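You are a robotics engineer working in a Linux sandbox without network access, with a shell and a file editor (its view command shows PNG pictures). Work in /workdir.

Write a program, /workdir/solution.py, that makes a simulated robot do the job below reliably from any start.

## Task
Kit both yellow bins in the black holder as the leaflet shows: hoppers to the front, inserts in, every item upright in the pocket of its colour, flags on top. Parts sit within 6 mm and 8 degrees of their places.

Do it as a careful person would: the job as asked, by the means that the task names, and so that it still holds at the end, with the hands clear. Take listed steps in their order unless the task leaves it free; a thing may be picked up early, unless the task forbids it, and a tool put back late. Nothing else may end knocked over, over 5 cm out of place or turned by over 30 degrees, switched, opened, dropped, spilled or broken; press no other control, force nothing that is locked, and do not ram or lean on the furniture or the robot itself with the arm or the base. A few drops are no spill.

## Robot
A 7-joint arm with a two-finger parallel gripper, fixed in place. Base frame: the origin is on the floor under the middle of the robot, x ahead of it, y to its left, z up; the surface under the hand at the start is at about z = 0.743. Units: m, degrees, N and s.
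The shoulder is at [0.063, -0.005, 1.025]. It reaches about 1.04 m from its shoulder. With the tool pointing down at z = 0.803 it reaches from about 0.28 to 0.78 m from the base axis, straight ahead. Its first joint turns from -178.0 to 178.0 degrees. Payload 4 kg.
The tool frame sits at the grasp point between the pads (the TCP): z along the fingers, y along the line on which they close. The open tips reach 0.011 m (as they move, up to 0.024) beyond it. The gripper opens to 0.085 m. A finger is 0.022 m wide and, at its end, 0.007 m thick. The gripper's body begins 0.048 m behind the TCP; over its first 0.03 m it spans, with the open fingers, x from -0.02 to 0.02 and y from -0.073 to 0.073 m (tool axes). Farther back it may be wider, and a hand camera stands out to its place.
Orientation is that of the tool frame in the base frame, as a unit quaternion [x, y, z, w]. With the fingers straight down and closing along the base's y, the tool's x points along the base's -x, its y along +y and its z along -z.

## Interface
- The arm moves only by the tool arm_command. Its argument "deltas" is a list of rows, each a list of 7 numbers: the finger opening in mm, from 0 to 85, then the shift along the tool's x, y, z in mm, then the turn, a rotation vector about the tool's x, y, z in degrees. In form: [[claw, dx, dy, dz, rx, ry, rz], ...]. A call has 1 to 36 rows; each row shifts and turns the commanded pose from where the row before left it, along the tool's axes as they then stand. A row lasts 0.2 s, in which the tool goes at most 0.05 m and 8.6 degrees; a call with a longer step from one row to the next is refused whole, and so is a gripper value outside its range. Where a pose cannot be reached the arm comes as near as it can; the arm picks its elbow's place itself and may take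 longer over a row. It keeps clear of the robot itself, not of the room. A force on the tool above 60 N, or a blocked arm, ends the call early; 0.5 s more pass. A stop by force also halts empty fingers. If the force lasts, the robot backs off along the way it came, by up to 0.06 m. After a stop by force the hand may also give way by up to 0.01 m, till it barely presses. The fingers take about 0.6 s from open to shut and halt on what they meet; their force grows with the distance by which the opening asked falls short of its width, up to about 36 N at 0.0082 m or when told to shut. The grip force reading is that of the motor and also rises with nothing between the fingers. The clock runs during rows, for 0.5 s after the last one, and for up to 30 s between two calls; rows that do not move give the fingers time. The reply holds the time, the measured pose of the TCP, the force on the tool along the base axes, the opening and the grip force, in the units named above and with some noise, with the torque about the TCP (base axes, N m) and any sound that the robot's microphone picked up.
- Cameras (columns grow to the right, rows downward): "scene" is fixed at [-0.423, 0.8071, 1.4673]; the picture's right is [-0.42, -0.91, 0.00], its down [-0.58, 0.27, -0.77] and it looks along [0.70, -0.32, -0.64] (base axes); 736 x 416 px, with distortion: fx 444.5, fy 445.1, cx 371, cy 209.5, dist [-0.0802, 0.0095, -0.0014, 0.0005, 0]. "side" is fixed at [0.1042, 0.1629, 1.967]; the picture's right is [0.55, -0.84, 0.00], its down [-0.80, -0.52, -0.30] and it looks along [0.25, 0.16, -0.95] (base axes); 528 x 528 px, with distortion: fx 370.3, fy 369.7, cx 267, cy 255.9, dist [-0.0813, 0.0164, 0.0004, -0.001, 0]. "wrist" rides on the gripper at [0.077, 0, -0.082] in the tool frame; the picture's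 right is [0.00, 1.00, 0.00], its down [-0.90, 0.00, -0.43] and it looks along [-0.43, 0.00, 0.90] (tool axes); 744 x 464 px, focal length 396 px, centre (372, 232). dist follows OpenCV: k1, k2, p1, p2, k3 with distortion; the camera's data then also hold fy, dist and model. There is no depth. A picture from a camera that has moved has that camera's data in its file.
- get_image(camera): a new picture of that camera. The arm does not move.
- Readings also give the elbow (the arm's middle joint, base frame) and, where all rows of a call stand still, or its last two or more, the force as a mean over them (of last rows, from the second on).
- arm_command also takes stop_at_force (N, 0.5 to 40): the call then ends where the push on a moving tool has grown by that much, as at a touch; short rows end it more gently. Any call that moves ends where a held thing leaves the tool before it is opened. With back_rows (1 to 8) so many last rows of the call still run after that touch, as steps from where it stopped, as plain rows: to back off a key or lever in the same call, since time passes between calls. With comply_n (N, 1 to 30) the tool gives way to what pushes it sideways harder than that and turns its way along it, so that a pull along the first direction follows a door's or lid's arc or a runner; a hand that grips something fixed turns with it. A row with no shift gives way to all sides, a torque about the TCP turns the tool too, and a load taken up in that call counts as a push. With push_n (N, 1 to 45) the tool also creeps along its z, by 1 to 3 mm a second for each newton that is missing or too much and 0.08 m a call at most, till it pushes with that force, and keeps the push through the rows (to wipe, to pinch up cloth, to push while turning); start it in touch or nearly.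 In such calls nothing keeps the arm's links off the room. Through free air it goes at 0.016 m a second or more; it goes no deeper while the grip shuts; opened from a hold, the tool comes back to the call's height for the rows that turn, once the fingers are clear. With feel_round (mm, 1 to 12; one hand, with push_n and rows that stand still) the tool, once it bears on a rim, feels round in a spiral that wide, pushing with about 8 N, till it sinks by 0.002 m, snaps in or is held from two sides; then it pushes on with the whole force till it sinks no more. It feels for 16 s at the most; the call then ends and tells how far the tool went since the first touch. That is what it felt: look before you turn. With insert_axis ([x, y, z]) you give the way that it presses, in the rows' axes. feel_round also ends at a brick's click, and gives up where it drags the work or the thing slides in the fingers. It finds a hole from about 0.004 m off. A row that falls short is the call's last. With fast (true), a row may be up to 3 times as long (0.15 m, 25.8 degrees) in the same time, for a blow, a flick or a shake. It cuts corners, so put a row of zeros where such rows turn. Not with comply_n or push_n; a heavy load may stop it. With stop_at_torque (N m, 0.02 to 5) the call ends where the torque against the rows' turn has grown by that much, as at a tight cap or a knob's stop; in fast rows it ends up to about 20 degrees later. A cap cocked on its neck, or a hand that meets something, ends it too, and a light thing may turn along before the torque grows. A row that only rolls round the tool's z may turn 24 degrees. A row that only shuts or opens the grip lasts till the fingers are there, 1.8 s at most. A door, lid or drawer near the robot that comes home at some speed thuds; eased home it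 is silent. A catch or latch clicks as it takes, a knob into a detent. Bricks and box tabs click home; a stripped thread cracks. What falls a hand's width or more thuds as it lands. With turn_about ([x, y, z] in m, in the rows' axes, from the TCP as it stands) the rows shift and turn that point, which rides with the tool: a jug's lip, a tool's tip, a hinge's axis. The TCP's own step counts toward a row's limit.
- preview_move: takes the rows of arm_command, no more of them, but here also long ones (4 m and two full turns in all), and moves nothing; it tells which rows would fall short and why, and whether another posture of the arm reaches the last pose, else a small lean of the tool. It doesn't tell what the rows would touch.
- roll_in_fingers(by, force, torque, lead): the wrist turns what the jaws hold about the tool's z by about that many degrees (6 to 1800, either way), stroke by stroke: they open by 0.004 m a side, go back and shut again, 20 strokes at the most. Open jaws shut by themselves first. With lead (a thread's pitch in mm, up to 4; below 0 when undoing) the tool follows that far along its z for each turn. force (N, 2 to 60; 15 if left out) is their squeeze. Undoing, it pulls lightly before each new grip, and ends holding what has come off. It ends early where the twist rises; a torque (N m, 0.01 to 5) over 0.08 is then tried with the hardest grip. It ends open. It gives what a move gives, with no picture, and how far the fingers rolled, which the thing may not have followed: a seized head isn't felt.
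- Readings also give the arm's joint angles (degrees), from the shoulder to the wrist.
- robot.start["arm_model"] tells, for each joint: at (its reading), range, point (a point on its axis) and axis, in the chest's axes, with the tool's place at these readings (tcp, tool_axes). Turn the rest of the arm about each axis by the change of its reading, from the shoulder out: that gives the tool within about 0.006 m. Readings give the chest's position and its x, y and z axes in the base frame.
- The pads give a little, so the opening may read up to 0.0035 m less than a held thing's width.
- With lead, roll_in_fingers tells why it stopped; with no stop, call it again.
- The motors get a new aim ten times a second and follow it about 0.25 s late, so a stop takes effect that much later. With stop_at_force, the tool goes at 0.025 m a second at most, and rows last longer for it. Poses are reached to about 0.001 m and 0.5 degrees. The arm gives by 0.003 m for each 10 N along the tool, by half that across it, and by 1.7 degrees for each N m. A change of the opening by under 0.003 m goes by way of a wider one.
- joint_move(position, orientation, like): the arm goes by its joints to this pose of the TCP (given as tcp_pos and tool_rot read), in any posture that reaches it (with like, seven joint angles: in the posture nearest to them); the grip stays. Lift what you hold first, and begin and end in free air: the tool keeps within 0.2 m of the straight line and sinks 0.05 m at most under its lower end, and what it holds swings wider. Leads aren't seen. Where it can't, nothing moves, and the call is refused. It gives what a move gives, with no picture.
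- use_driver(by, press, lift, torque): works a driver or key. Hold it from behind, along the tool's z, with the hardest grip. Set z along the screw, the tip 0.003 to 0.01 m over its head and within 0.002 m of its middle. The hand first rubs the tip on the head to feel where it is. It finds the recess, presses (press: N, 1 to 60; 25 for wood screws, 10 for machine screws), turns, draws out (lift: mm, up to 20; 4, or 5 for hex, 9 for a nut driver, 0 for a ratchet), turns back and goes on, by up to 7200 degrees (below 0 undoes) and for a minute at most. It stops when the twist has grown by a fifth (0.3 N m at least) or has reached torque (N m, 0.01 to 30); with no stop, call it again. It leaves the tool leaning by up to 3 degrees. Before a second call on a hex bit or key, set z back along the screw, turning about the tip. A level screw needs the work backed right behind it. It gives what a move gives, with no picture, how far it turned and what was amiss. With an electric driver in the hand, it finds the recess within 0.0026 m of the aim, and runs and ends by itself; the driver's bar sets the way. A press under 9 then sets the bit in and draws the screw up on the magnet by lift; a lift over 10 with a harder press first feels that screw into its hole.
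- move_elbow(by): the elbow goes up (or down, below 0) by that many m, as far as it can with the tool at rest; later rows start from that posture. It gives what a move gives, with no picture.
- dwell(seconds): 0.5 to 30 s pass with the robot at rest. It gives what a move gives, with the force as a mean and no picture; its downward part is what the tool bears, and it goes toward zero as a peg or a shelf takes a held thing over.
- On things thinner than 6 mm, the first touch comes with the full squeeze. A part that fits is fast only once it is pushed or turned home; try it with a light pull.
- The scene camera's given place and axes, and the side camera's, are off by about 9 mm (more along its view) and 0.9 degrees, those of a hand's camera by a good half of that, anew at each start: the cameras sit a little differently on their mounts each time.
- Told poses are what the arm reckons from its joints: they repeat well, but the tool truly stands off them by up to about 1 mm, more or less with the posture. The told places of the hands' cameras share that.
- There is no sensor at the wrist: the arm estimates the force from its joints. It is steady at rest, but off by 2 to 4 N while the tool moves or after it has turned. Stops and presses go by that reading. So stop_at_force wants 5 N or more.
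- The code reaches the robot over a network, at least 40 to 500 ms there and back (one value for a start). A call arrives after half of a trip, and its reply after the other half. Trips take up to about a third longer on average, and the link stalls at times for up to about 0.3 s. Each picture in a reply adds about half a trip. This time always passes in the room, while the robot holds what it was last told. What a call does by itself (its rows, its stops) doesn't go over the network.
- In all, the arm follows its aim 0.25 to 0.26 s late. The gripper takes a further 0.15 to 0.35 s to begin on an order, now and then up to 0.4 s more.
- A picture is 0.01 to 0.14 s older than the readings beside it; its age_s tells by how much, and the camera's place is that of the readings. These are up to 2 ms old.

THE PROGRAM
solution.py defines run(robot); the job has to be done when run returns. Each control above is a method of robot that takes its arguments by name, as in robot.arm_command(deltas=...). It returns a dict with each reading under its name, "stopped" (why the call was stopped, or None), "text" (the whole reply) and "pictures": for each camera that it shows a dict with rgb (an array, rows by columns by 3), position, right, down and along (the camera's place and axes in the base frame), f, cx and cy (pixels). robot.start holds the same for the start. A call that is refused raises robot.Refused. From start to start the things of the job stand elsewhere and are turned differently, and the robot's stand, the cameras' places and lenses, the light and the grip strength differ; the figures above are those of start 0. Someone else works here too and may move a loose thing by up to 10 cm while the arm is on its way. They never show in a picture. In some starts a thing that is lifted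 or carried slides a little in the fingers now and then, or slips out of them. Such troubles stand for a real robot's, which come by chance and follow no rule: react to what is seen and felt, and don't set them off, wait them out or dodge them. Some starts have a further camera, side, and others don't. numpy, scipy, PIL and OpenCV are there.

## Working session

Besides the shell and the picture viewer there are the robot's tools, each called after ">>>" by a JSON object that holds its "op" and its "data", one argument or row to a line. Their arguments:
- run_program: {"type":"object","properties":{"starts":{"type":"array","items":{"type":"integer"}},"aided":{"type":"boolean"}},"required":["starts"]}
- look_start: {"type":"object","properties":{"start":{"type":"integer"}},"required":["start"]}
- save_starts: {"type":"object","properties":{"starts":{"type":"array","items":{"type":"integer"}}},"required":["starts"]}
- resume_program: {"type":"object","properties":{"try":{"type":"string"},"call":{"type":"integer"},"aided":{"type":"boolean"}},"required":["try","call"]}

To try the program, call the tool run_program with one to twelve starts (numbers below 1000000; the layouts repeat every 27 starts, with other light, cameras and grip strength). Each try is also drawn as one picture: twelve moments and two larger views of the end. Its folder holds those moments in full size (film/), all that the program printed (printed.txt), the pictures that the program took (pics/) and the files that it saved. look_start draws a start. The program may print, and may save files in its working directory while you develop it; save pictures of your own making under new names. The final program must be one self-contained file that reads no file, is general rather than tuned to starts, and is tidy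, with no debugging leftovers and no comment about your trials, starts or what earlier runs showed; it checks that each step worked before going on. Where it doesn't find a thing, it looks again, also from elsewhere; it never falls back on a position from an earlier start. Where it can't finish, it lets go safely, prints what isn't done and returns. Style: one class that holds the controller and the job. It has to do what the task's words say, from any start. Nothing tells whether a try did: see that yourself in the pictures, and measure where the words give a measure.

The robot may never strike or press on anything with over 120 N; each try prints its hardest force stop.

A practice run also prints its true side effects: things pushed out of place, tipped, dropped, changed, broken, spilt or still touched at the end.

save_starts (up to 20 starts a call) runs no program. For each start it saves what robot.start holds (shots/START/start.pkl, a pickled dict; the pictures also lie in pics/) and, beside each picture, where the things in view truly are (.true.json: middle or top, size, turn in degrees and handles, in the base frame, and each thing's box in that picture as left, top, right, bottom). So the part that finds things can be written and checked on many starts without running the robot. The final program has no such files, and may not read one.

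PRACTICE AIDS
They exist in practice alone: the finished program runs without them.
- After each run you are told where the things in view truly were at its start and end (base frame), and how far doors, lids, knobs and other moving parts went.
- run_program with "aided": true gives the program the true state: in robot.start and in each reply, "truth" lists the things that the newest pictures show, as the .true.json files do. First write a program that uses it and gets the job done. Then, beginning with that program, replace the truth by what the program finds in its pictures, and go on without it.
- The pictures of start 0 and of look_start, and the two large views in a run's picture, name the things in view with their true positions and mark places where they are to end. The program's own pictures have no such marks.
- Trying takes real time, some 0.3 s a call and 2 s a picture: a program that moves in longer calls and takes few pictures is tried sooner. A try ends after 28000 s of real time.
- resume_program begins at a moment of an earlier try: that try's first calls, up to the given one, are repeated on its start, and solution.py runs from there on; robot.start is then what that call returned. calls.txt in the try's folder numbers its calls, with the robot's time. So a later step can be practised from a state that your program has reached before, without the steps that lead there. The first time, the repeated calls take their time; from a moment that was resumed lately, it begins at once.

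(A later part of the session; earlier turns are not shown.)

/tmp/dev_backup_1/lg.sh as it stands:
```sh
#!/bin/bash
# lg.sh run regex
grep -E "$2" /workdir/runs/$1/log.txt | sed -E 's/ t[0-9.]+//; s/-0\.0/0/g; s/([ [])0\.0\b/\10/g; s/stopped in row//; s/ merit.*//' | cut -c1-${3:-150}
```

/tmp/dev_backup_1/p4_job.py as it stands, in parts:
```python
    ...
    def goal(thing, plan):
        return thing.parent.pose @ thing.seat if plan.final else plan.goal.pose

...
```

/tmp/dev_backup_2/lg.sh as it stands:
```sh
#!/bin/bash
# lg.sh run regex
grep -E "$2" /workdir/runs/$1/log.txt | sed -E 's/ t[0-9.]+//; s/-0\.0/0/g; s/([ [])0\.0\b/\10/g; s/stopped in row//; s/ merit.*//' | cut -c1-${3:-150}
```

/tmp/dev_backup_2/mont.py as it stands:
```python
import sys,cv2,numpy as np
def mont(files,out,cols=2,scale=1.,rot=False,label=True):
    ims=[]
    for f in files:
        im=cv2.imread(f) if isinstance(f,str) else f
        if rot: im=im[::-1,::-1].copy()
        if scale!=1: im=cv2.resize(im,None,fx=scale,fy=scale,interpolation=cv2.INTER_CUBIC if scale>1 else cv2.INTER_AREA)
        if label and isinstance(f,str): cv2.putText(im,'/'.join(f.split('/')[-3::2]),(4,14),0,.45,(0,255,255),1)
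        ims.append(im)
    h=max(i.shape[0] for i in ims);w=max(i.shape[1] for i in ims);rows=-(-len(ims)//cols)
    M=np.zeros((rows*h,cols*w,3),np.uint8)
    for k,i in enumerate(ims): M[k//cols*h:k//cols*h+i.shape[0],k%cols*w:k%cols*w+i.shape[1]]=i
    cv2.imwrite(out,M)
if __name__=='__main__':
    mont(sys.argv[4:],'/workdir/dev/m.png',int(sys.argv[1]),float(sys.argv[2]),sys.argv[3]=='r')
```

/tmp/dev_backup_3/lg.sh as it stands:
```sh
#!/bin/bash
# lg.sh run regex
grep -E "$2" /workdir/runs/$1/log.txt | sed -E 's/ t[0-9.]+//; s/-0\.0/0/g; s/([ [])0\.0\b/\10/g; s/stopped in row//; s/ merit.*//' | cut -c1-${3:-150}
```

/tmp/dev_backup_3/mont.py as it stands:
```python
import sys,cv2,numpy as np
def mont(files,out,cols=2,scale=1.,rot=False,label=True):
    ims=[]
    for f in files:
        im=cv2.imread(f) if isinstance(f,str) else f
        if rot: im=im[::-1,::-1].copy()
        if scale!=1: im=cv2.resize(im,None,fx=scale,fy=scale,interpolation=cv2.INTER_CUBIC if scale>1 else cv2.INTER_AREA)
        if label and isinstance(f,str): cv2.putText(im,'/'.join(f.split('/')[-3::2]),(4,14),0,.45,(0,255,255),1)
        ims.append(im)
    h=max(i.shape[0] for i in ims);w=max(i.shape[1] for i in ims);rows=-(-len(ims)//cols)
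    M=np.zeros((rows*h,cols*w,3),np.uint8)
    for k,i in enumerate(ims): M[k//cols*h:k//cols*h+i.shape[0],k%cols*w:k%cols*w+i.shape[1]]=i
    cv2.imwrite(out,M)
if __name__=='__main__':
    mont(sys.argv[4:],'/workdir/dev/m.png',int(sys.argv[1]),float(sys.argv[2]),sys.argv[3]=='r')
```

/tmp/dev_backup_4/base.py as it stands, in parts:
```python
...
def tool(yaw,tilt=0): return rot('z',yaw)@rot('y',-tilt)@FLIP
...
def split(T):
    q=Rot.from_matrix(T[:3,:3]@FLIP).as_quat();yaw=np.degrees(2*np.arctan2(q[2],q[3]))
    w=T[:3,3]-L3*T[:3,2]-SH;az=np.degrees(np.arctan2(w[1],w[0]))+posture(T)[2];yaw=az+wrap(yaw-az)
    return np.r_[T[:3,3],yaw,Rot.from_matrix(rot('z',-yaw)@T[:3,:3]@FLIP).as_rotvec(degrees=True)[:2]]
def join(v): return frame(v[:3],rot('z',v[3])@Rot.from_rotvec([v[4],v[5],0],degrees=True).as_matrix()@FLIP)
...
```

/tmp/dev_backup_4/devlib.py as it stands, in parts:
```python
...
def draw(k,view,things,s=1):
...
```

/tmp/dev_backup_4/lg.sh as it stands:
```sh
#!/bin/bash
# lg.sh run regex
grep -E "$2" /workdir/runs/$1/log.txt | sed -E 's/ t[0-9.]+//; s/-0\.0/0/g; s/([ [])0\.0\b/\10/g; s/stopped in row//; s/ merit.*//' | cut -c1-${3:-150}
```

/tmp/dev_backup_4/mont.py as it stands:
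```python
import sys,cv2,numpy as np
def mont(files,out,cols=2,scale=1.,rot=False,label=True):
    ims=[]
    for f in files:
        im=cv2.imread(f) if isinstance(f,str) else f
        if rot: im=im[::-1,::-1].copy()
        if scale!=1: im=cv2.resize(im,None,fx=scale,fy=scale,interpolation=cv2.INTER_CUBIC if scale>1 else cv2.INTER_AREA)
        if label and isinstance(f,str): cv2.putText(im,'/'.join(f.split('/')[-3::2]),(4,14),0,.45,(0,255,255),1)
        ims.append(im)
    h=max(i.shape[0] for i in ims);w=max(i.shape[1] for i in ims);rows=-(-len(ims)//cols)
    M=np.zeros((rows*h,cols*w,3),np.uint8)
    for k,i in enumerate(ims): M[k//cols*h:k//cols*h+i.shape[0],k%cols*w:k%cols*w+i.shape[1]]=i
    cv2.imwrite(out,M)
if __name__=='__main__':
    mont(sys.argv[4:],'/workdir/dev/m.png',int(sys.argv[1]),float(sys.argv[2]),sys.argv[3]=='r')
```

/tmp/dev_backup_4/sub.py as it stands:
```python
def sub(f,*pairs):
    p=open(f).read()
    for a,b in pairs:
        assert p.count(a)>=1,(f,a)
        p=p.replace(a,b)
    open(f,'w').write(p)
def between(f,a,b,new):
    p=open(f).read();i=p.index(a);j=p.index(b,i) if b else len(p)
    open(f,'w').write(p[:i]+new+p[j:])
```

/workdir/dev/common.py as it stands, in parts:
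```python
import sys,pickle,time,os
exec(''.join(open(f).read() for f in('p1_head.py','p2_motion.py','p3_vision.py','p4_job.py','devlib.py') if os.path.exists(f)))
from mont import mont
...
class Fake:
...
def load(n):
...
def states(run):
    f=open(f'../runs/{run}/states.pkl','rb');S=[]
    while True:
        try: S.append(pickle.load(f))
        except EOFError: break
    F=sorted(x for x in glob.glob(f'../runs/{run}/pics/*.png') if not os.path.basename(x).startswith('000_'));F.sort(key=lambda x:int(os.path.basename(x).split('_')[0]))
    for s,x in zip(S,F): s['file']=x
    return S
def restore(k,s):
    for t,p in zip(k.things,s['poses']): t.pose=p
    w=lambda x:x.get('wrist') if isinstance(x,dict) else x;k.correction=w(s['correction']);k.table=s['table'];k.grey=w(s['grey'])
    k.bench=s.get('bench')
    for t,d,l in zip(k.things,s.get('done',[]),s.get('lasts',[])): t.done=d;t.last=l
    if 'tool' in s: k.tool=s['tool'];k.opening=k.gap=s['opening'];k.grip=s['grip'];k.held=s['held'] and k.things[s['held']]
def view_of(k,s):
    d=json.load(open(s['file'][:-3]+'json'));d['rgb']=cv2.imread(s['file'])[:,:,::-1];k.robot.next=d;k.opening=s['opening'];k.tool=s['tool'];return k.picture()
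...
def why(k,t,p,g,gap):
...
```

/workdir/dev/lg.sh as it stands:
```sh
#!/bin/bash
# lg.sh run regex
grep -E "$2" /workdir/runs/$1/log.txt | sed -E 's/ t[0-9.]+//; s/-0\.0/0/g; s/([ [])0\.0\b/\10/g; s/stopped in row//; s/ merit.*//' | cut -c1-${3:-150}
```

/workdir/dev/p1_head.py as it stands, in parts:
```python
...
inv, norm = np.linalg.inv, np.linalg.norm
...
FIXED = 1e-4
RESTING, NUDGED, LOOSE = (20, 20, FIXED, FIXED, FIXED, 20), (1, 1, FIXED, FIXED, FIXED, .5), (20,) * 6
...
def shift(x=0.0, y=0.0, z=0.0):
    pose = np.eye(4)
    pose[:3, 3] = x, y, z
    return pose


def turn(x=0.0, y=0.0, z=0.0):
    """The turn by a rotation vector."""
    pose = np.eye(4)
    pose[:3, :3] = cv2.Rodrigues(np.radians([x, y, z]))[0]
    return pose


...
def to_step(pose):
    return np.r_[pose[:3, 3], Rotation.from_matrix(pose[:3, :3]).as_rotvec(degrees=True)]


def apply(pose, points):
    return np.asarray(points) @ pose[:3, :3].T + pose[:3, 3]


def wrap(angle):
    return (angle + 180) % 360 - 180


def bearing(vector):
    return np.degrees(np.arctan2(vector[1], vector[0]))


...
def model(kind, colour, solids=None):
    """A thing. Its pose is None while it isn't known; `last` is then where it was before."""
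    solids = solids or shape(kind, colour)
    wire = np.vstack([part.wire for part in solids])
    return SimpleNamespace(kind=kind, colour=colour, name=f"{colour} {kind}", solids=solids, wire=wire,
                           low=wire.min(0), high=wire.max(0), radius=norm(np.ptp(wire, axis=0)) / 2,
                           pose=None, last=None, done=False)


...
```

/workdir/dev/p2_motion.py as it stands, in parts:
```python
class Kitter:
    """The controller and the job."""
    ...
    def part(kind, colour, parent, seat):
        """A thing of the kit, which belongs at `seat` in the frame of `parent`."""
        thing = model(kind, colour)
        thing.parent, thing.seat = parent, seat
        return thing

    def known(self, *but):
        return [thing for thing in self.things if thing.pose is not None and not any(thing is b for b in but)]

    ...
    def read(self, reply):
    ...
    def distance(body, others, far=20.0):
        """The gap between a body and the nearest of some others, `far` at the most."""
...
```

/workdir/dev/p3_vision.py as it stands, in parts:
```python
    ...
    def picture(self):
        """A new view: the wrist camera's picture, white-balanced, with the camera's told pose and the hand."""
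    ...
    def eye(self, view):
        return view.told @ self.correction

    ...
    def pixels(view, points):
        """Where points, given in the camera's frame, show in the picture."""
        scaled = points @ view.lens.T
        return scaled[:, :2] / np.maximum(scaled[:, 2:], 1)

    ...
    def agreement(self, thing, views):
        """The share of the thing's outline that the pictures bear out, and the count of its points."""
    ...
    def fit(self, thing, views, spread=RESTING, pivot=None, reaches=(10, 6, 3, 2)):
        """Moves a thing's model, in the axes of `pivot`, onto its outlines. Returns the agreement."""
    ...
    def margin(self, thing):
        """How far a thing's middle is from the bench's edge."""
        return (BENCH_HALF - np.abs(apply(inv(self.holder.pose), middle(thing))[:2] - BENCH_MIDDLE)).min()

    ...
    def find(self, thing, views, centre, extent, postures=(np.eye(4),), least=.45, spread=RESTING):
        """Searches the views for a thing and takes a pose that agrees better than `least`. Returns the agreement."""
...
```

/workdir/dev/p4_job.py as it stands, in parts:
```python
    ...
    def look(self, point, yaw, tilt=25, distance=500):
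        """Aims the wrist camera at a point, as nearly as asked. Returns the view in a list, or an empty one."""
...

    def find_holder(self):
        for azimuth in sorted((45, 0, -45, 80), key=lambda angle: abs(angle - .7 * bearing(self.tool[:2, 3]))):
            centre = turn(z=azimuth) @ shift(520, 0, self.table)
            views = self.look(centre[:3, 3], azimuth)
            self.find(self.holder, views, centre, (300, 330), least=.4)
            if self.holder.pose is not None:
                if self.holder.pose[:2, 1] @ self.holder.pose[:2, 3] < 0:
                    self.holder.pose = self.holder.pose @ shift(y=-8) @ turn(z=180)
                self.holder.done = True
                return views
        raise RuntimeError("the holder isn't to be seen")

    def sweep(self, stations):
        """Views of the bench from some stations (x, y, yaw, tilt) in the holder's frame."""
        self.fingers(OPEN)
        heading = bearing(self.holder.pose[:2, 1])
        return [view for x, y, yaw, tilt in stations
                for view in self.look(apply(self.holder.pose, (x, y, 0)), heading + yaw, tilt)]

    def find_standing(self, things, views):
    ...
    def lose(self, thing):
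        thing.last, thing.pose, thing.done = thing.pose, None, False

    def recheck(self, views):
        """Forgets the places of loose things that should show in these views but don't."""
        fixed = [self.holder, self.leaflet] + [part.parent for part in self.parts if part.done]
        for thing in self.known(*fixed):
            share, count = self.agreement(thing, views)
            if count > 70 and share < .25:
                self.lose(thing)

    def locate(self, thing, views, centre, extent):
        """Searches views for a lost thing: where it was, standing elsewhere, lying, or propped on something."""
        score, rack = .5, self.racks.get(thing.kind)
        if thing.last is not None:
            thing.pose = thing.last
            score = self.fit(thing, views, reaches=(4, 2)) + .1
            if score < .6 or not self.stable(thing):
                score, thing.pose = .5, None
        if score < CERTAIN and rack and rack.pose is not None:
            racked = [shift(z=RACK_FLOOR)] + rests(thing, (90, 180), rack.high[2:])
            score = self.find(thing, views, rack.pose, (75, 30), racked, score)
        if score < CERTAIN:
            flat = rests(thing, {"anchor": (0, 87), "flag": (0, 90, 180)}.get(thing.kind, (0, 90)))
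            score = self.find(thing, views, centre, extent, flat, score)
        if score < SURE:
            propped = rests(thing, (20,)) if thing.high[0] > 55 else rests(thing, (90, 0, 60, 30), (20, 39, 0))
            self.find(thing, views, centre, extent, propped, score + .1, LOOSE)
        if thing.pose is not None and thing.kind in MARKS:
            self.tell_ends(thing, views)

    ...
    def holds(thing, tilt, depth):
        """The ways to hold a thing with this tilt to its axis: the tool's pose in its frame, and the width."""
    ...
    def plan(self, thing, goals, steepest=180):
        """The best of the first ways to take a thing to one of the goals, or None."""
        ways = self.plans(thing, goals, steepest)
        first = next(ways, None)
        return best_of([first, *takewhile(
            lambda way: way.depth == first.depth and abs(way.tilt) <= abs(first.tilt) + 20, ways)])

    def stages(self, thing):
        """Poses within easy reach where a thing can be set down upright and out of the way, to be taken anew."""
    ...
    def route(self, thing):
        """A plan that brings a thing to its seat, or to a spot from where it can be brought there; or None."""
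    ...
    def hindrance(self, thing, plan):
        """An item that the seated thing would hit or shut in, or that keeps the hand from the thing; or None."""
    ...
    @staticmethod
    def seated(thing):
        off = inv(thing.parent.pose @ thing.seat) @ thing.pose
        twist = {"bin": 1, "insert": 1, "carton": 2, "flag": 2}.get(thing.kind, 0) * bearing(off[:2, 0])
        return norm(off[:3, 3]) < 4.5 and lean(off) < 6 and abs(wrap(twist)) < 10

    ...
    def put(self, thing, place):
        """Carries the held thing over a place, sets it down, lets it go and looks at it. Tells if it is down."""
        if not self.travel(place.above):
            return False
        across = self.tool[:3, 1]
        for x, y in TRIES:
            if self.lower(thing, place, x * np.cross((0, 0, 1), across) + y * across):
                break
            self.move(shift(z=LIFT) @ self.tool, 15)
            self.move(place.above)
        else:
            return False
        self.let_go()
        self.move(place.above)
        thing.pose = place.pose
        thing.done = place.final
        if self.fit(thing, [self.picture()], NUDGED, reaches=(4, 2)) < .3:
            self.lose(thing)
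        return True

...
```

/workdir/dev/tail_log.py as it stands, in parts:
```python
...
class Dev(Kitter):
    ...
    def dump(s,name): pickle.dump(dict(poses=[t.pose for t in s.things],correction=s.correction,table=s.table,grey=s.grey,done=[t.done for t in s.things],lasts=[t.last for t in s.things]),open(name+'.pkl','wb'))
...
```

View /workdir/runs/020_start19/film.png

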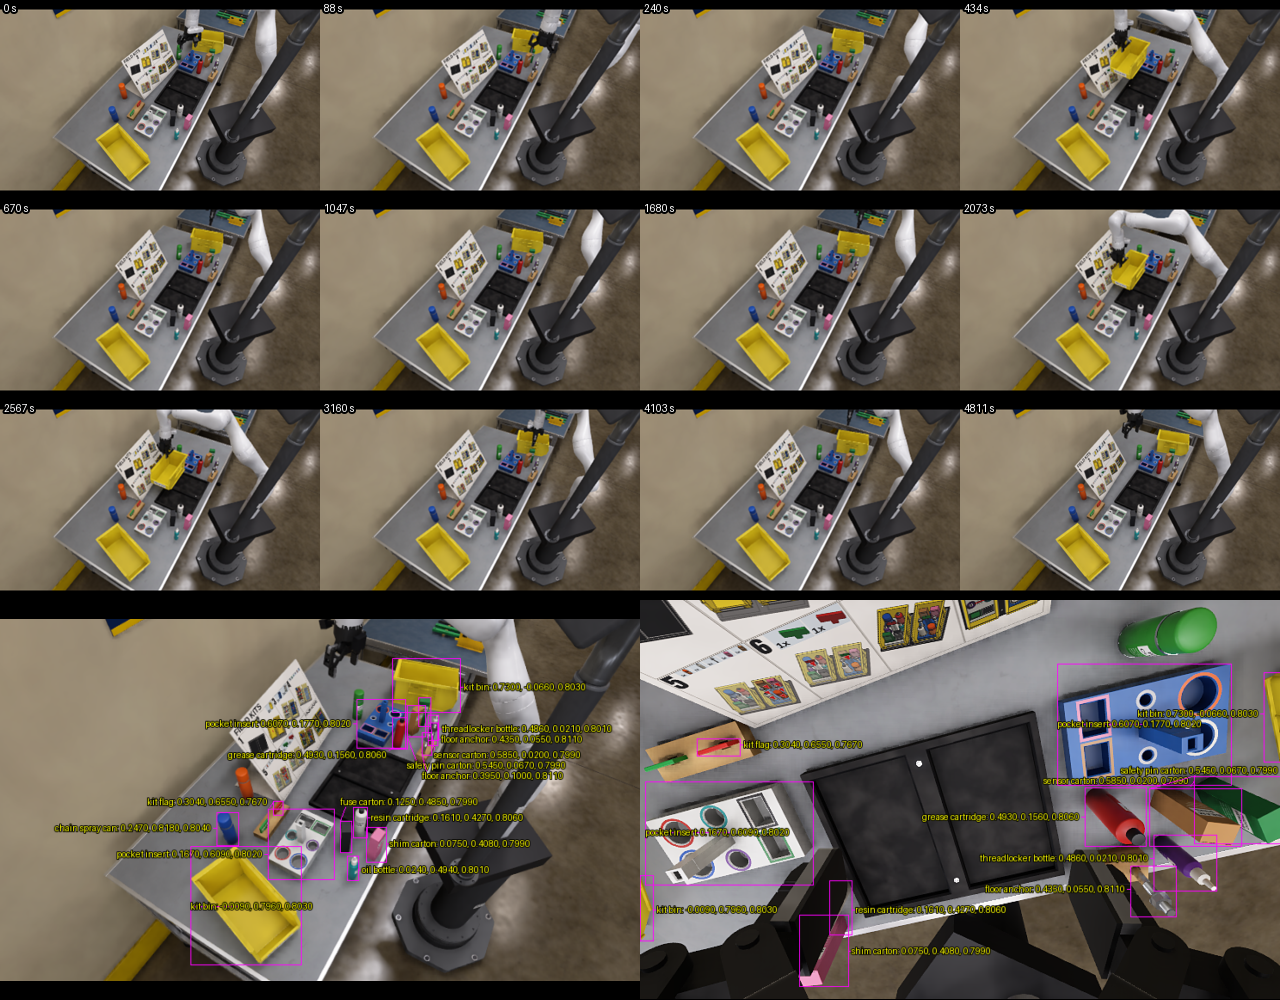

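```bash
cd /workdir/dev && head -8 ../runs/020_start19/log.txt | cut -c1-200; cat > t20.py <<'E'
from common import *
run=sys.argv[1]
S=states(run);k=Kitter(Fake(0));restore(k,S[1]);print(to_step(k.holder.pose).round(1),bearing(k.holder.pose[:2,1]))
v=view_of(k,S[0]);print(k.agreement(k.holder,[v]));cv2.imwrite('m.png',draw(k,v,[k.holder],1.5))
E
python3 t20.py 020_start19; python3 - <<'E'
exec(open('/workdir/dev/common.py').read())
for n in range(27):
    k=Kitter(Fake(n));restore(k,pickle.load(open(f'layouts/{n}.pkl','rb')));print(n,k.holder.pose[:2,3].round(),round(bearing(k.holder.pose[:2,1]),1),round(bearing(k.holder.pose[:2,3])),k.tool[:2,3].round(),end=' | ')
E
```

```text
#2 t8.2 find black holder 0.43 
#2 t8.2 fingers 85.0 85.1 0.2 
#18 t40.6 find white insert None 
#18 t40.6 find blue insert 0.88 [0.5 -1.4 0.9 0.1 0.0 0.0]
#18 t40.6 find yellow bin None 
#18 t40.6 find yellow bin None 
#18 t40.6 find white leaflet None 
#18 t40.6 find green can 0.79 
[ 411.2  327.6  743.     0.    -0.  -132.5] -42.51005618839342
(np.float64(0.4305555555555556), 67)
0 [412. 342.] 45.0 40 [341. 248.] | 1 [ 484. -100.] -0.0 -12 [ 383. -254.] | 2 [483. 201.] 45.0 23 [458. -39.] | 3 [412. 342.] 45.0 40 [416. 195.] | 4 [342. 341.] 45.0 45 [149. 435.] | 5 [483. 200.] 45.0 23 [521.  90.] | 6 [377. 377.] 45.0 45 [176. 424.] | 7 [448. 307.] 45.0 34 [174. 425.] | 8 [377. 307.] 45.0 39 [326. 324.] | 9 [433. -49.] -0.1 -6 [447. 309.] | 10 [ 483. -101.] -0.0 -12 [357. 282.] | 11 [519. 235.] 45.0 24 [458.  38.] | 12 [484. 271.] 45.0 29 [266. 375.] | 13 [483. 200.] 45.0 23 [184. 377.] | 14 [483. 271.] 45.0 29 [523. 156.] | 15 [413. 271.] 45.0 33 [387. 236.] | 16 [448. 307.] 44.9 34 [449. 164.] | 17 [412. 342.] 45.0 40 [495. 197.] | 18 [413. 342.] 44.9 40 [ -3. 460.] | 19 [342. 342.] 45.0 45 [463.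 284.] | 20 [448. 236.] 45.0 28 [542.  40.] | 21 [519. 236.] 45.1 24 [108. 446.] | 22 [413. 271.] 44.9 33 [226. 400.] | 23 [533. -50.] 0.0 -5 [458.  48.] | 24 [413. 342.] 45.1 40 [524. 143.] | 25 [447. 236.] 45.0 28 [354. 329.] | 26 [377. 377.] 45.1 45 [360. 286.] | 
```

View /workdir/dev/m.png

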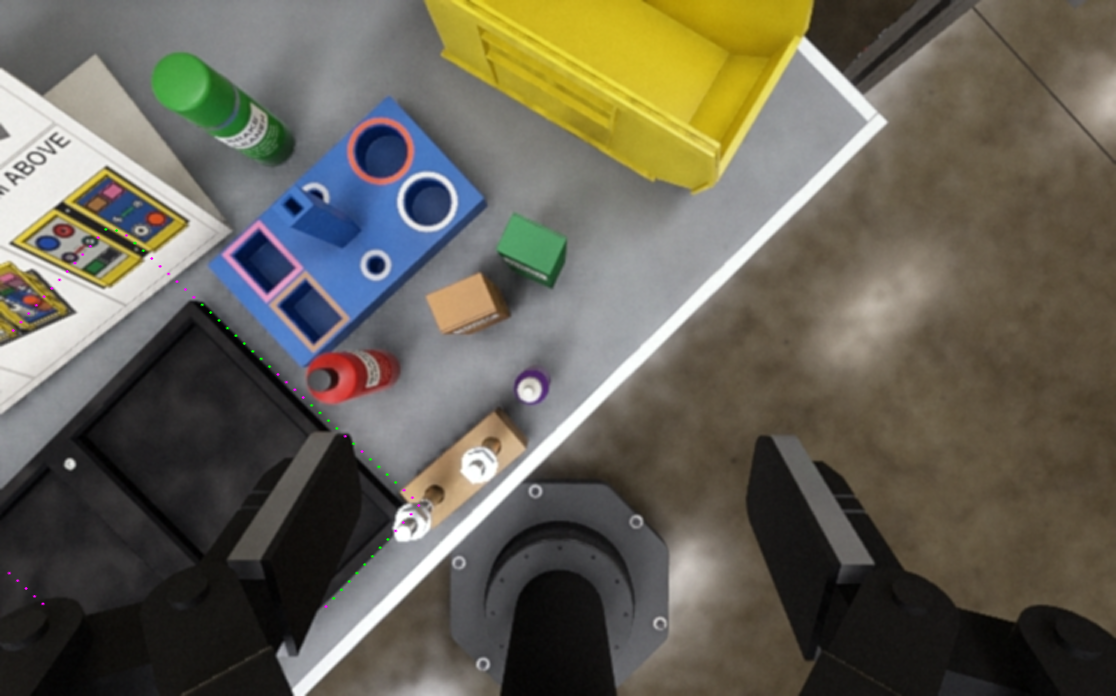

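```bash
cd /workdir/dev && grep -h "find black holder" ../runs/0[12]*/log.txt | awk '{printf "%s:%s ",$1,$6}'; echo; ./lg.sh 020_start20 'teal|SAY|LOSE' | grep -v "find teal bottle None" | head -30; ./lg.sh 020_start29 'bin|SAY|LOSE' | grep -v "None" | head -30
```

```text
#2:0.1 #4:0.48 #2:0.12 #4:0.49 #2:0.72 #2:0.67 #2:0.12 #4:0.8 #2:0.78 #2:0.84 #2:0.66 #2:0.92 #2:0.88 #2:0.66 #2:0.61 #2:0.84 #2:0.95 #2:0.94 #2:0.96 #2:0.85 #2:0.91 #2:None #4:0.69 #2:None #4:0.63 #2:0.66 #2:None #4:0.81 #2:0.93 #2:None #4:0.69 #2:0.95 #2:None #4:0.64 #2:None #4:0.81 #2:None #4:0.68 #2:0.8 #2:0.71 #2:0.78 #2:None #4:0.55 #2:None #4:0.84 #2:0.76 #2:0.9 #2:0.43 #2:0.42 #2:0.92 #2:0.69 
#22 find teal bottle 0.79 [0.7 -1.5 -0.1 0 0 0]
#47 LOSE confirm yellow bin [0.9 -62.7 0.2 -1.2 0 0]
#47 SAY yellow bin: not where it was
#158 PICK teal bottle tilt 0 at [0. 0.] w 16 depth 0 z 113 lean 0 final True
#161 fit confirm teal bottle 0.79 moved [0.2 0.1 0 0 0 0.4] err [0.8 -1.3 0 0 0 0]
#163 fit confirm teal bottle 0.84 moved [-0.4 0.3 0 0 0 1.6] err [0.3 -1.5 0 0 0 0]
#165 fit confirm teal bottle 0.91 moved [0.4 0 0 0 0 0.2] err [0.4 -1.2 0 0 0 0]
#170 aim teal bottle 0.95 moved [0.6 0.2 0.6 0.1 0.1 0] err [0.7 -0.9 -0.2 0 0.3 0]
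#172 aim teal bottle 0.91 moved [2.3 0.5 0.2 0.2 -1.1 0] err [1.4 -0.9 -0.3 0 1.3 0]
#178 fit put teal bottle 0.48 moved [0.2 -0.2 0 0 0 0] err [-0.2 0.2 0.1 0 0 0]
#427 LOSE recheck teal bottle [-0.2 0.2 0.1 0 0 0]
#435 fit locate teal bottle 0.48 moved [1.9 -0.4 0 0 0 -2.5] err [0.9 -1.4 0.1 0 0 0]
#454 fit locate teal bottle 0.49 moved [2.2 -0.3 0 0 0 -0.1] err [1.2 -1.6 0.1 0 0 0]
#464 fit locate teal bottle 0.49 moved [2.2 -0.4 0 0 0 1.7] err [1.0 -1.6 0.1 0 0 0]
#474 fit locate teal bottle 0.38 moved [1.2 -0.6 0 0 0 -0.8] err [0.2 -1.0 0.1 0 0 0]
#513 SAY teal bottle: not to be seen
#560 SAY teal bottle: not to be seen
#568 SAY Not done: teal bottle
#22 find yellow bin 0.66 [-0.1 -1.0 0.7 -0.5 0 0]
#22 find yellow bin 0.7 [0.2 -0.9 0.7 -0.4 0 0]
#22 PICK yellow bin tilt 0 at [ 66. -12.] w 11 depth 0 z 119 lean 0 final True
#25 fit confirm yellow bin 0.82 moved [0.1 0 0 0 0 0.1] err [-0.2 -1.0 0.6 -0.5 0 0]
#27 fit confirm yellow bin 0.78 moved [0.3 0 0 0 0 0.1] err [0 -1.3 0.6 -0.4 0 0]
#29 fit confirm yellow bin 0.73 moved [-0.3 0.1 0 0 0 0] err [0 -0.9 0.6 -0.4 0 0]
#34 aim yellow bin 0.73 moved [-0.1 0.3 0.4 0.1 0.1 -0.1] err [-0.3 -0.9 -0.1 -0.3 1.5 1.0]
#36 aim yellow bin 0.73 moved [0 0.2 0.3 0 0.1 -0.1] err [0.3 -0.8 0.4 0.2 0.4 0]
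#42 fit put yellow bin 0.75 moved [0.7 0 0 0 0 0.1] err [-0.1 -1.2 0.6 0.2 0 0]
#62 PICK yellow bin tilt 45 at [  0. 115.] w 14.5 depth 0 z 118 lean 0 final True
#65 fit confirm yellow bin 0.68 moved [-0.2 0.2 0 0 0 0] err [0.2 -0.6 0.6 -0.4 0 0]
#67 fit confirm yellow bin 0 moved [-0.7 -2.0 0 0 0 0.9] err [-81.3 -37.1 0.6 0.5 0 0]
#67 LOSE confirm yellow bin [-79.8 -35.6 0.6 -0.4 0 0]
#67 SAY yellow bin: not where it was
#77 fit locate yellow bin 0.02 moved [-0.2 -0.1 0 0 0 0] err [-80.0 -35.7 0.6 -0.4 0 0]
#77 find yellow bin 0.78 [-0.6 -0.9 0.6 0.3 0 0]
#77 SAY yellow bin: no way to take it
#85 SAY yellow bin: no way to take it
#93 SAY yellow bin: no way to take it
#262 SAY Not done: yellow bin, blue insert, steel anchor, steel anchor, white cartridge, orange can, brown carton, pink carton, green flag
```

```bash
cd /workdir/dev && cat > t21.py <<'E'
from common import *
# final-sweep agreement of all parts
for run in sys.argv[1:]:
    run,*c=run.split(':');S=states(run);S=[s for s in S if not c or s['call']<=int(c[0])][-4:]
    k=Kitter(Fake(0));restore(k,S[0]);V=[view_of(k,s) for s in S]
    print(run,' '.join(f"{t.name.replace(' ','_')[:9]}:{k.agreement(t,V)[0]:.2f}/{k.agreement(t,V)[1]}" for t in k.items+k.flags if t.pose is not None))
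    for i,v in enumerate(V):
        im=draw(k,v,k.items+k.flags,2);c=k.pixels(v,apply(inv(k.eye(v))@k.holder.pose,[(0,0,100)]))[0]*2;x,y=np.clip(c.astype(int)-(400,330),0,None)
        cv2.imwrite(f'/tmp/c{i}.png',im[y:y+660,x:x+800])
E
python3 t21.py 015_start3 015_start4 015_start6 015_start8 015_start13 015_start21 020_start14 020_start16 020_start38 020_start20:427; python3 mont.py 2 1 n /tmp/c[0-3].png
```

```text
015_start3 purple_bo:0.45/107 teal_bott:0.46/70 red_cartr:0.71/191 blue_can:0.58/168 green_car:0.70/147 black_car:0.72/140 steel_anc:0.77/132 steel_anc:0.66/124 white_car:0.84/162 orange_ca:0.71/167 brown_car:0.73/148 pink_cart:0.69/143 red_flag:0.71/153 green_fla:0.75/152
015_start4 purple_bo:0.29/109 teal_bott:0.49/69 red_cartr:0.67/191 blue_can:0.72/166 green_car:0.57/146 black_car:0.62/138 steel_anc:0.74/132 steel_anc:0.75/126 white_car:0.79/162 orange_ca:0.78/160 brown_car:0.77/147 pink_cart:0.72/142 red_flag:0.78/151 green_fla:0.81/151
015_start6 purple_bo:0.37/102 teal_bott:0.47/79 red_cartr:0.76/194 blue_can:0.63/166 green_car:0.70/135 black_car:0.75/141 steel_anc:0.76/133 steel_anc:0.77/125 white_car:0.83/164 orange_ca:0.77/169 brown_car:0.80/139 pink_cart:0.69/142 red_flag:0.75/153 green_fla:0.79/153
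015_start8 purple_bo:0.54/107 teal_bott:0.54/76 red_cartr:0.70/191 blue_can:0.73/168 green_car:0.77/151 black_car:0.68/141 steel_anc:0.77/132 steel_anc:0.76/127 white_car:0.80/165 orange_ca:0.77/167 brown_car:0.75/147 pink_cart:0.71/141 red_flag:0.82/153 green_fla:0.83/153
015_start13 purple_bo:0.51/103 teal_bott:0.51/75 red_cartr:0.69/193 blue_can:0.67/164 green_car:0.75/141 black_car:0.72/138 steel_anc:0.78/126 steel_anc:0.71/119 white_car:0.86/161 orange_ca:0.67/152 brown_car:0.78/143 pink_cart:0.71/136 red_flag:0.76/150 green_fla:0.78/149
015_start21 purple_bo:0.60/101 teal_bott:0.58/76 red_cartr:0.69/195 blue_can:0.56/166 green_car:0.72/145 black_car:0.78/137 steel_anc:0.79/124 steel_anc:0.79/121 white_car:0.85/161 orange_ca:0.76/153 brown_car:0.80/144 pink_cart:0.74/145 red_flag:0.80/150 green_fla:0.79/149
020_start14 purple_bo:0.62/104 teal_bott:0.46/83 red_cartr:0.74/202 blue_can:0.73/169 green_car:0.76/150 black_car:0.63/146 steel_anc:0.77/137 steel_anc:0.77/130 white_car:0.82/170 orange_ca:0.77/172 brown_car:0.77/149 pink_cart:0.71/144 red_flag:0.80/157 green_fla:0.86/155
020_start16 purple_bo:0.57/99 teal_bott:0.47/84 red_cartr:0.77/193 blue_can:0.67/166 green_car:0.61/136 black_car:0.76/139 steel_anc:0.75/135 steel_anc:0.77/130 white_car:0.82/165 orange_ca:0.77/168 brown_car:0.74/147 pink_cart:0.72/142 red_flag:0.78/151 green_fla:0.75/150
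020_start38 purple_bo:0.62/100 teal_bott:0.47/76 red_cartr:0.73/195 blue_can:0.70/164 green_car:0.73/136 black_car:0.67/138 steel_anc:0.78/132 steel_anc:0.81/131 white_car:0.83/160 orange_ca:0.75/166 brown_car:0.73/146 pink_cart:0.73/142 red_flag:0.83/148 green_fla:0.83/150
020_start20 purple_bo:0.42/108 teal_bott:0.21/75 red_cartr:0.57/203 blue_can:0.56/173 green_car:0.68/152 black_car:0.49/144 steel_anc:0.69/138 steel_anc:0.64/132 white_car:0.83/173 orange_ca:0.67/176 brown_car:0.77/156 pink_cart:0.41/147 red_flag:0.69/158 green_fla:0.72/159
```

View /workdir/dev/m.png

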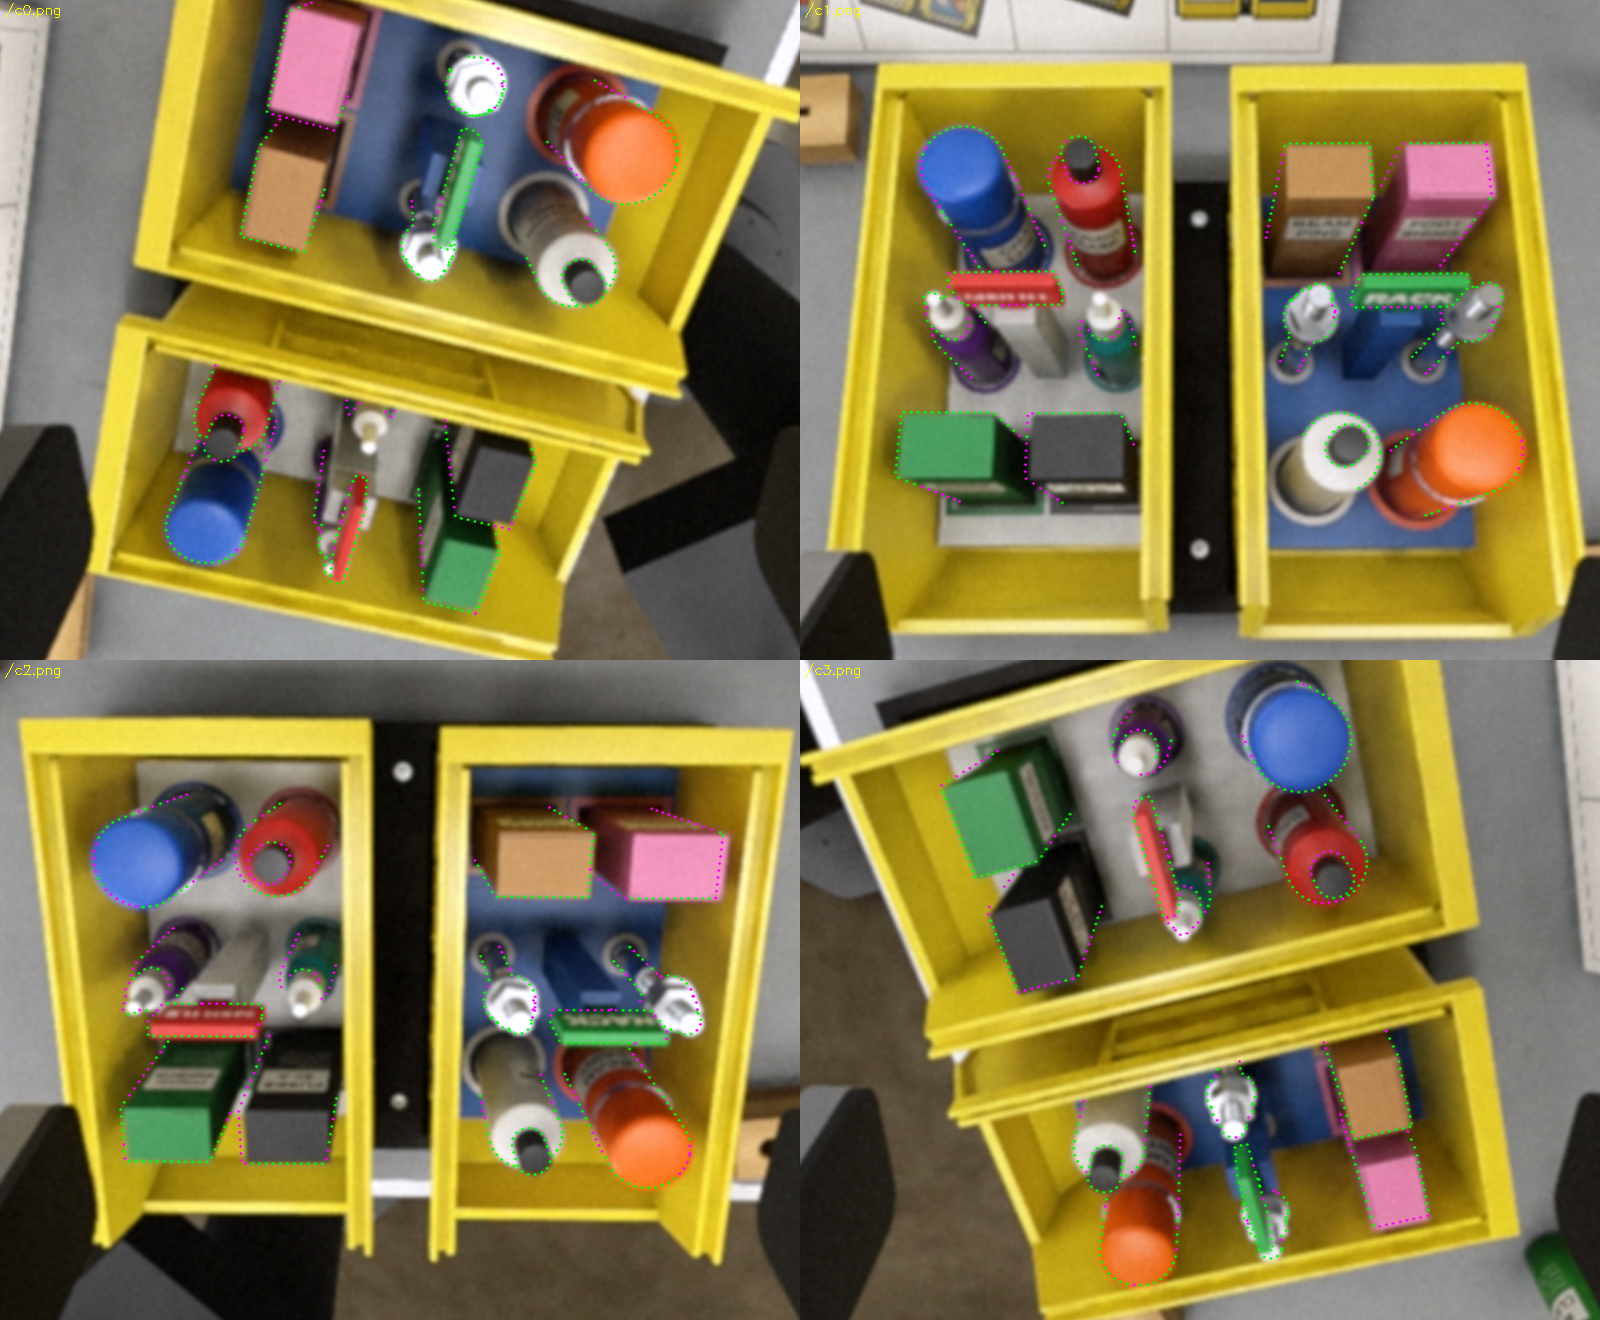

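```bash
cd /workdir/dev && cat > t22.py <<'E'
from common import *
import collections
SP={'none':None,'nudge':NUDGED,'wob':(1,1,FIXED,1,1,1),'wob2':(2,2,FIXED,2,2,2)}
R=collections.defaultdict(list)
for run in ['015_start3','015_start4','015_start6','015_start8','015_start13','015_start21','020_start14','020_start16','020_start38','020_start20:427','019_start5','019_start12','019_start15','019_start17','017_start5','017_start9','017_start10','017_start12']:
    run,*c=run.split(':');S=states(run);S=[s for s in S if not c or s['call']<=int(c[0])][-4:]
    k=Kitter(Fake(0));restore(k,S[0]);V=[view_of(k,s) for s in S]
    for t in k.items+k.flags:
        if t.parent.pose is None: continue
        p=t.pose;present=p is not None and k.seated(t)
        for n,sp in SP.items():
            t.pose=t.parent.pose@t.seat
            if k.agreement(t,V)[1]<50: continue
            R[t.kind,n,present].append(k.fit(t,V,sp,reaches=(4,2)) if sp else k.agreement(t,V)[0])
        t.pose=p
for kind in ('bottle','can','cartridge','carton','anchor','flag'):
    for n in SP: print(kind,n,'present min',np.sort(R[kind,n,True])[:4].round(2),'absent max',np.sort(R[kind,n,False])[-4:].round(2))
E
python3 t22.py
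```

```text
bottle none present min [0.34 0.41 0.43 0.45] absent max [0.13 0.14 0.15 0.18]
bottle nudge present min [0.47 0.47 0.48 0.48] absent max [0.13 0.14 0.17 0.19]
bottle wob present min [0.47 0.47 0.47 0.48] absent max [0.13 0.14 0.16 0.18]
bottle wob2 present min [0.47 0.47 0.47 0.49] absent max [0.13 0.16 0.18 0.18]
can none present min [0.55 0.57 0.6  0.62] absent max [0.04 0.04 0.04 0.18]
can nudge present min [0.67 0.68 0.69 0.7 ] absent max [0.04 0.04 0.04 0.17]
can wob present min [0.66 0.68 0.7  0.7 ] absent max [0.04 0.04 0.04 0.18]
can wob2 present min [0.67 0.69 0.69 0.69] absent max [0.04 0.04 0.04 0.19]
cartridge none present min [0.43 0.56 0.62 0.63] absent max [0.05 0.05 0.05 0.05]
cartridge nudge present min [0.6  0.66 0.67 0.68] absent max [0.05 0.05 0.05 0.06]
cartridge wob present min [0.61 0.67 0.68 0.69] absent max [0.05 0.05 0.05 0.06]
cartridge wob2 present min [0.6  0.67 0.67 0.68] absent max [0.05 0.05 0.06 0.06]
carton none present min [0.29 0.39 0.43 0.45] absent max [0.06 0.07 0.07 0.07]
carton nudge present min [0.66 0.66 0.68 0.68] absent max [0.06 0.07 0.08 0.11]
carton wob present min [0.65 0.66 0.68 0.68] absent max [0.07 0.07 0.08 0.1 ]
carton wob2 present min [0.67 0.67 0.68 0.69] absent max [0.08 0.08 0.09 0.09]
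anchor none present min [0.59 0.61 0.64 0.65] absent max [0.21 0.21 0.21 0.23]
anchor nudge present min [0.74 0.75 0.75 0.76] absent max [0.2  0.21 0.23 0.25]
anchor wob present min [0.73 0.74 0.75 0.75] absent max [0.2  0.22 0.24 0.25]
anchor wob2 present min [0.76 0.76 0.77 0.77] absent max [0.23 0.24 0.25 0.27]
flag none present min [0.47 0.51 0.54 0.56] absent max [0.   0.   0.   0.02]
flag nudge present min [0.72 0.73 0.74 0.75] absent max [0.   0.   0.   0.02]
flag wob present min [0.72 0.72 0.74 0.75] absent max [0.   0.   0.   0.02]
flag wob2 present min [0.72 0.75 0.75 0.75] absent max [0.   0.   0.   0.04]
```

```bash
cd /workdir/dev && grep -E "LOSE confirm" ../runs/0*/log.txt | sed 's/..\/runs\///; s/\/log.txt//' | awk '{s=$0; gsub(/.*\[/,"",s); split(s,a," "); if (a[1]*a[1]+a[2]*a[2]>100) print}' | cut -c1-130; cat > t23.py <<'E'
from common import *
import collections
k=Kitter(Fake(0));restore(k,[s for s in states('020_start29') if s['call']>77][0]);t=k.bins[1]
print(to_step(t.pose).round(),to_step(inv(k.holder.pose)@t.pose).round())
for tilt in (0,20,30,45,60,-20,-30,-45,-60):
    print(tilt,collections.Counter((why(k,t,t.pose,g,w+18),why(k,t,t.parent.pose@t.seat,g,w+7)) for g,w in k.holds(t,tilt,0) if why(k,t,t.pose,g,w+18)!='J'))
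E
python3 t23.py
```

```text
015_start13:#27 t92.9 LOSE confirm yellow bin [53.0 8.6 -0.9 -0.8 0.0 0.0]
015_start3:#86 t235.1 LOSE confirm white insert [62.3 -40.5 1.1 1.0 0.0 0.0]
015_start4:#265 t564.7 LOSE confirm steel anchor [4.6 17.6 0.9 0.0 0.0 0.0]
015_start6:#197 t428.3 LOSE confirm white insert [39.9 -56.0 0.9 -1.0 0.0 0.0]
016_start10:#291 t760.4 LOSE confirm steel anchor [9.6 4.0 -0.1 0.0 0.0 0.0]
016_start5:#70 t212.2 LOSE confirm white insert [46.5 -36.0 -0.0 -0.1 0.0 0.0]
016_start5:#290 t772.2 LOSE confirm steel anchor [-117.8 -3.2 60.5 0.0 0.0 87.0]
017_start10:#91 t271.4 LOSE confirm white insert [8.6 -87.8 0.5 0.4 0.0 0.0]
017_start10:#289 t748.5 LOSE confirm steel anchor [116.2 264.2 24.4 0.0 5.2 0.0]
017_start10:#324 t828.6 LOSE confirm steel anchor [-94.0 12.9 61.0 0.0 0.0 87.0]
017_start10:#606 t1546.4 LOSE confirm steel anchor [-131.5 -49.2 2.0 0.0 90.0 87.0]
017_start10:#721 t1900.1 LOSE confirm steel anchor [-55.0 63.0 9.8 0.0 8.7 0.0]
017_start10:#780 t2065.1 LOSE confirm steel anchor [-54.8 63.6 9.8 0.0 8.7 0.0]
017_start10:#850 t2259.2 LOSE confirm steel anchor [-55.1 62.2 9.8 0.0 8.7 0.0]
017_start10:#863 t2300.2 LOSE confirm steel anchor [-55.2 62.4 9.8 0.0 8.7 0.0]
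017_start5:#579 t1593.6 LOSE confirm steel anchor [-7.1 14.5 -0.5 0.0 0.0 0.0]
017_start5:#836 t2259.3 LOSE confirm blue can [111.6 -192.8 -6.1 0.0 30.0 180.0]
017_start5:#900 t2482.9 LOSE confirm green flag 
017_start9:#49 t149.5 LOSE confirm yellow bin [-83.7 21.9 0.8 -0.6 0.0 0.0]
019_start17:#366 t1248.7 LOSE confirm steel anchor [-36.2 -113.1 36.9 0.0 93.7 102.0]
019_start9:#340 t1100.8 LOSE confirm green flag 
019_start9:#353 t1128.1 LOSE confirm green flag 
019_start9:#366 t1154.7 LOSE confirm green flag 
019_start9:#379 t1181.5 LOSE confirm green flag 
019_start9:#392 t1208.0 LOSE confirm green flag 
019_start9:#405 t1234.8 LOSE confirm green flag 
019_start9:#418 t1261.4 LOSE confirm green flag 
020_start19:#68 t217.5 LOSE confirm yellow bin [73.0 17.2 0.7 89.6 0.0 0.0]
020_start19:#386 t1057.8 LOSE confirm yellow bin [53.8 28.1 0.7 -0.4 0.0 0.0]
020_start20:#47 t134.8 LOSE confirm yellow bin [0.9 -62.7 0.2 -1.2 0.0 0.0]
020_start29:#67 t193.6 LOSE confirm yellow bin [-79.8 -35.6 0.6 -0.4 0.0 0.0]
[ 963. -127.  740.    0.    0.  -29.] [570. 108.   0.   0.   0.  16.]
0 Counter()
20 Counter()
30 Counter()
45 Counter()
60 Counter({('self', 'self'): 1})
-20 Counter()
-30 Counter()
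-45 Counter()
-60 Counter({('self', 'self'): 1})
```

```bash
cd /workdir/dev && python3 - <<'E'
from sub import *
between('p4_job.py','    def find_holder','    def sweep','''    def find_holder(self):
        """Looks about for the holder, and then straight at what may be it, until it shows plainly."""
        holder = self.holder
        for azimuth in sorted((45, 20, -10, -45, 80), key=lambda angle: abs(angle - .7 * bearing(self.tool[:2, 3]))):
            centre = turn(z=azimuth) @ shift(520, 0, self.table)
            for _ in range(3):
                views, holder.pose = self.look(centre[:3, 3], bearing(centre[:2, 3])), None
                score = self.find(holder, views, centre, (330, 330), least=.25)
                if holder.pose is None:
                    break
                if score > .6 and norm((holder.pose - centre)[:2, 3]) < 90:
                    if holder.pose[:2, 1] @ holder.pose[:2, 3] < 0:
                        holder.pose = holder.pose @ shift(y=-8) @ turn(z=180)
                    holder.done = True
                    return views
                centre = holder.pose
        raise RuntimeError("the holder isn't to be seen")

''')
between('p4_job.py','    def recheck','    def locate','''    def shows(self, thing, views):
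        """Whether the views show a thing where its model is, or very near."""
        return self.fit(thing, views, NUDGED, reaches=(4, 2)) > .3

    def recheck(self, views):
        """Forgets the places of loose things that should show in these views but don't."""
        fixed = [self.holder, self.leaflet] + [part.parent for part in self.parts if part.done]
        for thing in self.known(*fixed):
            if self.agreement(thing, views)[1] > 60 and not self.shows(thing, views):
                self.lose(thing)

''')
sub('p4_job.py',("if self.fit(thing, [self.picture()], NUDGED, reaches=(4, 2)) < .3:","if not self.shows(thing, [self.picture()]):"),
("score = self.fit(thing, views, reaches=(4, 2)) + .1","score = self.fit(thing, views, reaches=(4, 2)) + (.27 if self.seated(thing) else .1)"),
('''    def seated(thing):
''','''    def seated(thing):
        if thing.parent is None or thing.parent.pose is None:
            return False
'''))
sub('p1_head.py',("pose=None, last=None, done=False)","pose=None, last=None, parent=None, done=False)"))
E
cat > t24.py <<'E'
# Monte Carlo: bins/inserts/items moved by 55..100 mm
from common import *
from t10 import dry
def attempt(k,t):
    out=[]
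    for _ in range(5):
        p=k.route(t);it=k.hindrance(t,p)
        if it: p=k.plan(it,k.stages(it))
        if not p: out.append('NONE'+(' '+it.name if it else ''));return False,out
        m=it or t;m.pose=p.goal.pose;out.append((m.name if not p.goal.final else '')+str(p.tilt))
        if p.goal.final: return True,out
    return False,out
if __name__=='__main__':
  idx=eval(sys.argv[1]);N=int(sys.argv[2]);bad=tot=0;F=[]
  for n in map(int,sys.argv[3:]):
    rng=np.random.default_rng(n)
    for i in idx:
      for rep in range(N):
        k=Kitter(Fake(0));restore(k,pickle.load(open(f'layouts/{n}.pkl','rb')));k.holder.done=True
        for t in k.parts[:i]:
            t.pose=t.parent.pose@t.seat;t.done=True
            if t.kind=='bin':
                for it in k.items:
                    if it.pose is not None and k.distance(t,[it])<5: it.pose=None
        t=k.parts[i];p=t.pose
        if p is None: continue
        for _ in range(100):
            a=rng.uniform(0,360);t.pose=shift(*turn(z=a)[:3,0]*rng.uniform(52,100))@p
            if k.distance(t,k.known(t))>3 and k.margin(t)>(70 if i<4 else 15): break
        else: continue
        q=t.pose;P=[x.pose for x in k.things];ok,out=attempt(k,t);tot+=1
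        if not ok: bad+=1;F.append((n,i,P));print(n,i,'at',q[:2,3].round(),'r',round(norm(q[:2,3]-k.shoulder[:2])),'axis',round(wrap(bearing(q[:2,1])-bearing(q[:2,3]-k.shoulder[:2]))),out,flush=True)
  print('bad',bad,'of',tot);pickle.dump(F,open(f'/tmp/fail_{sys.argv[3]}.pkl','wb'))
E
timeout 570 python3 t24.py "(0,1)" 4 $(seq 0 13) > /tmp/a.txt & timeout 570 python3 t24.py "(0,1)" 4 $(seq 14 26) > /tmp/b.txt; wait; cat /tmp/a.txt /tmp/b.txt
```

```text
2 1 at [ 967. -178.] r 924 axis 72 ['red cartridge0', 'NONE']
2 1 at [ 928. -125.] r 877 axis 69 ['red cartridge0', 'NONE']
6 0 at [ 15. 892.] r 893 axis -65 ['NONE']
7 1 at [988.  -3.] r 928 axis 60 ['NONE']
19 0 at [ -7. 856.] r 858 axis -66 ['NONE']
bad 1 of 104
```

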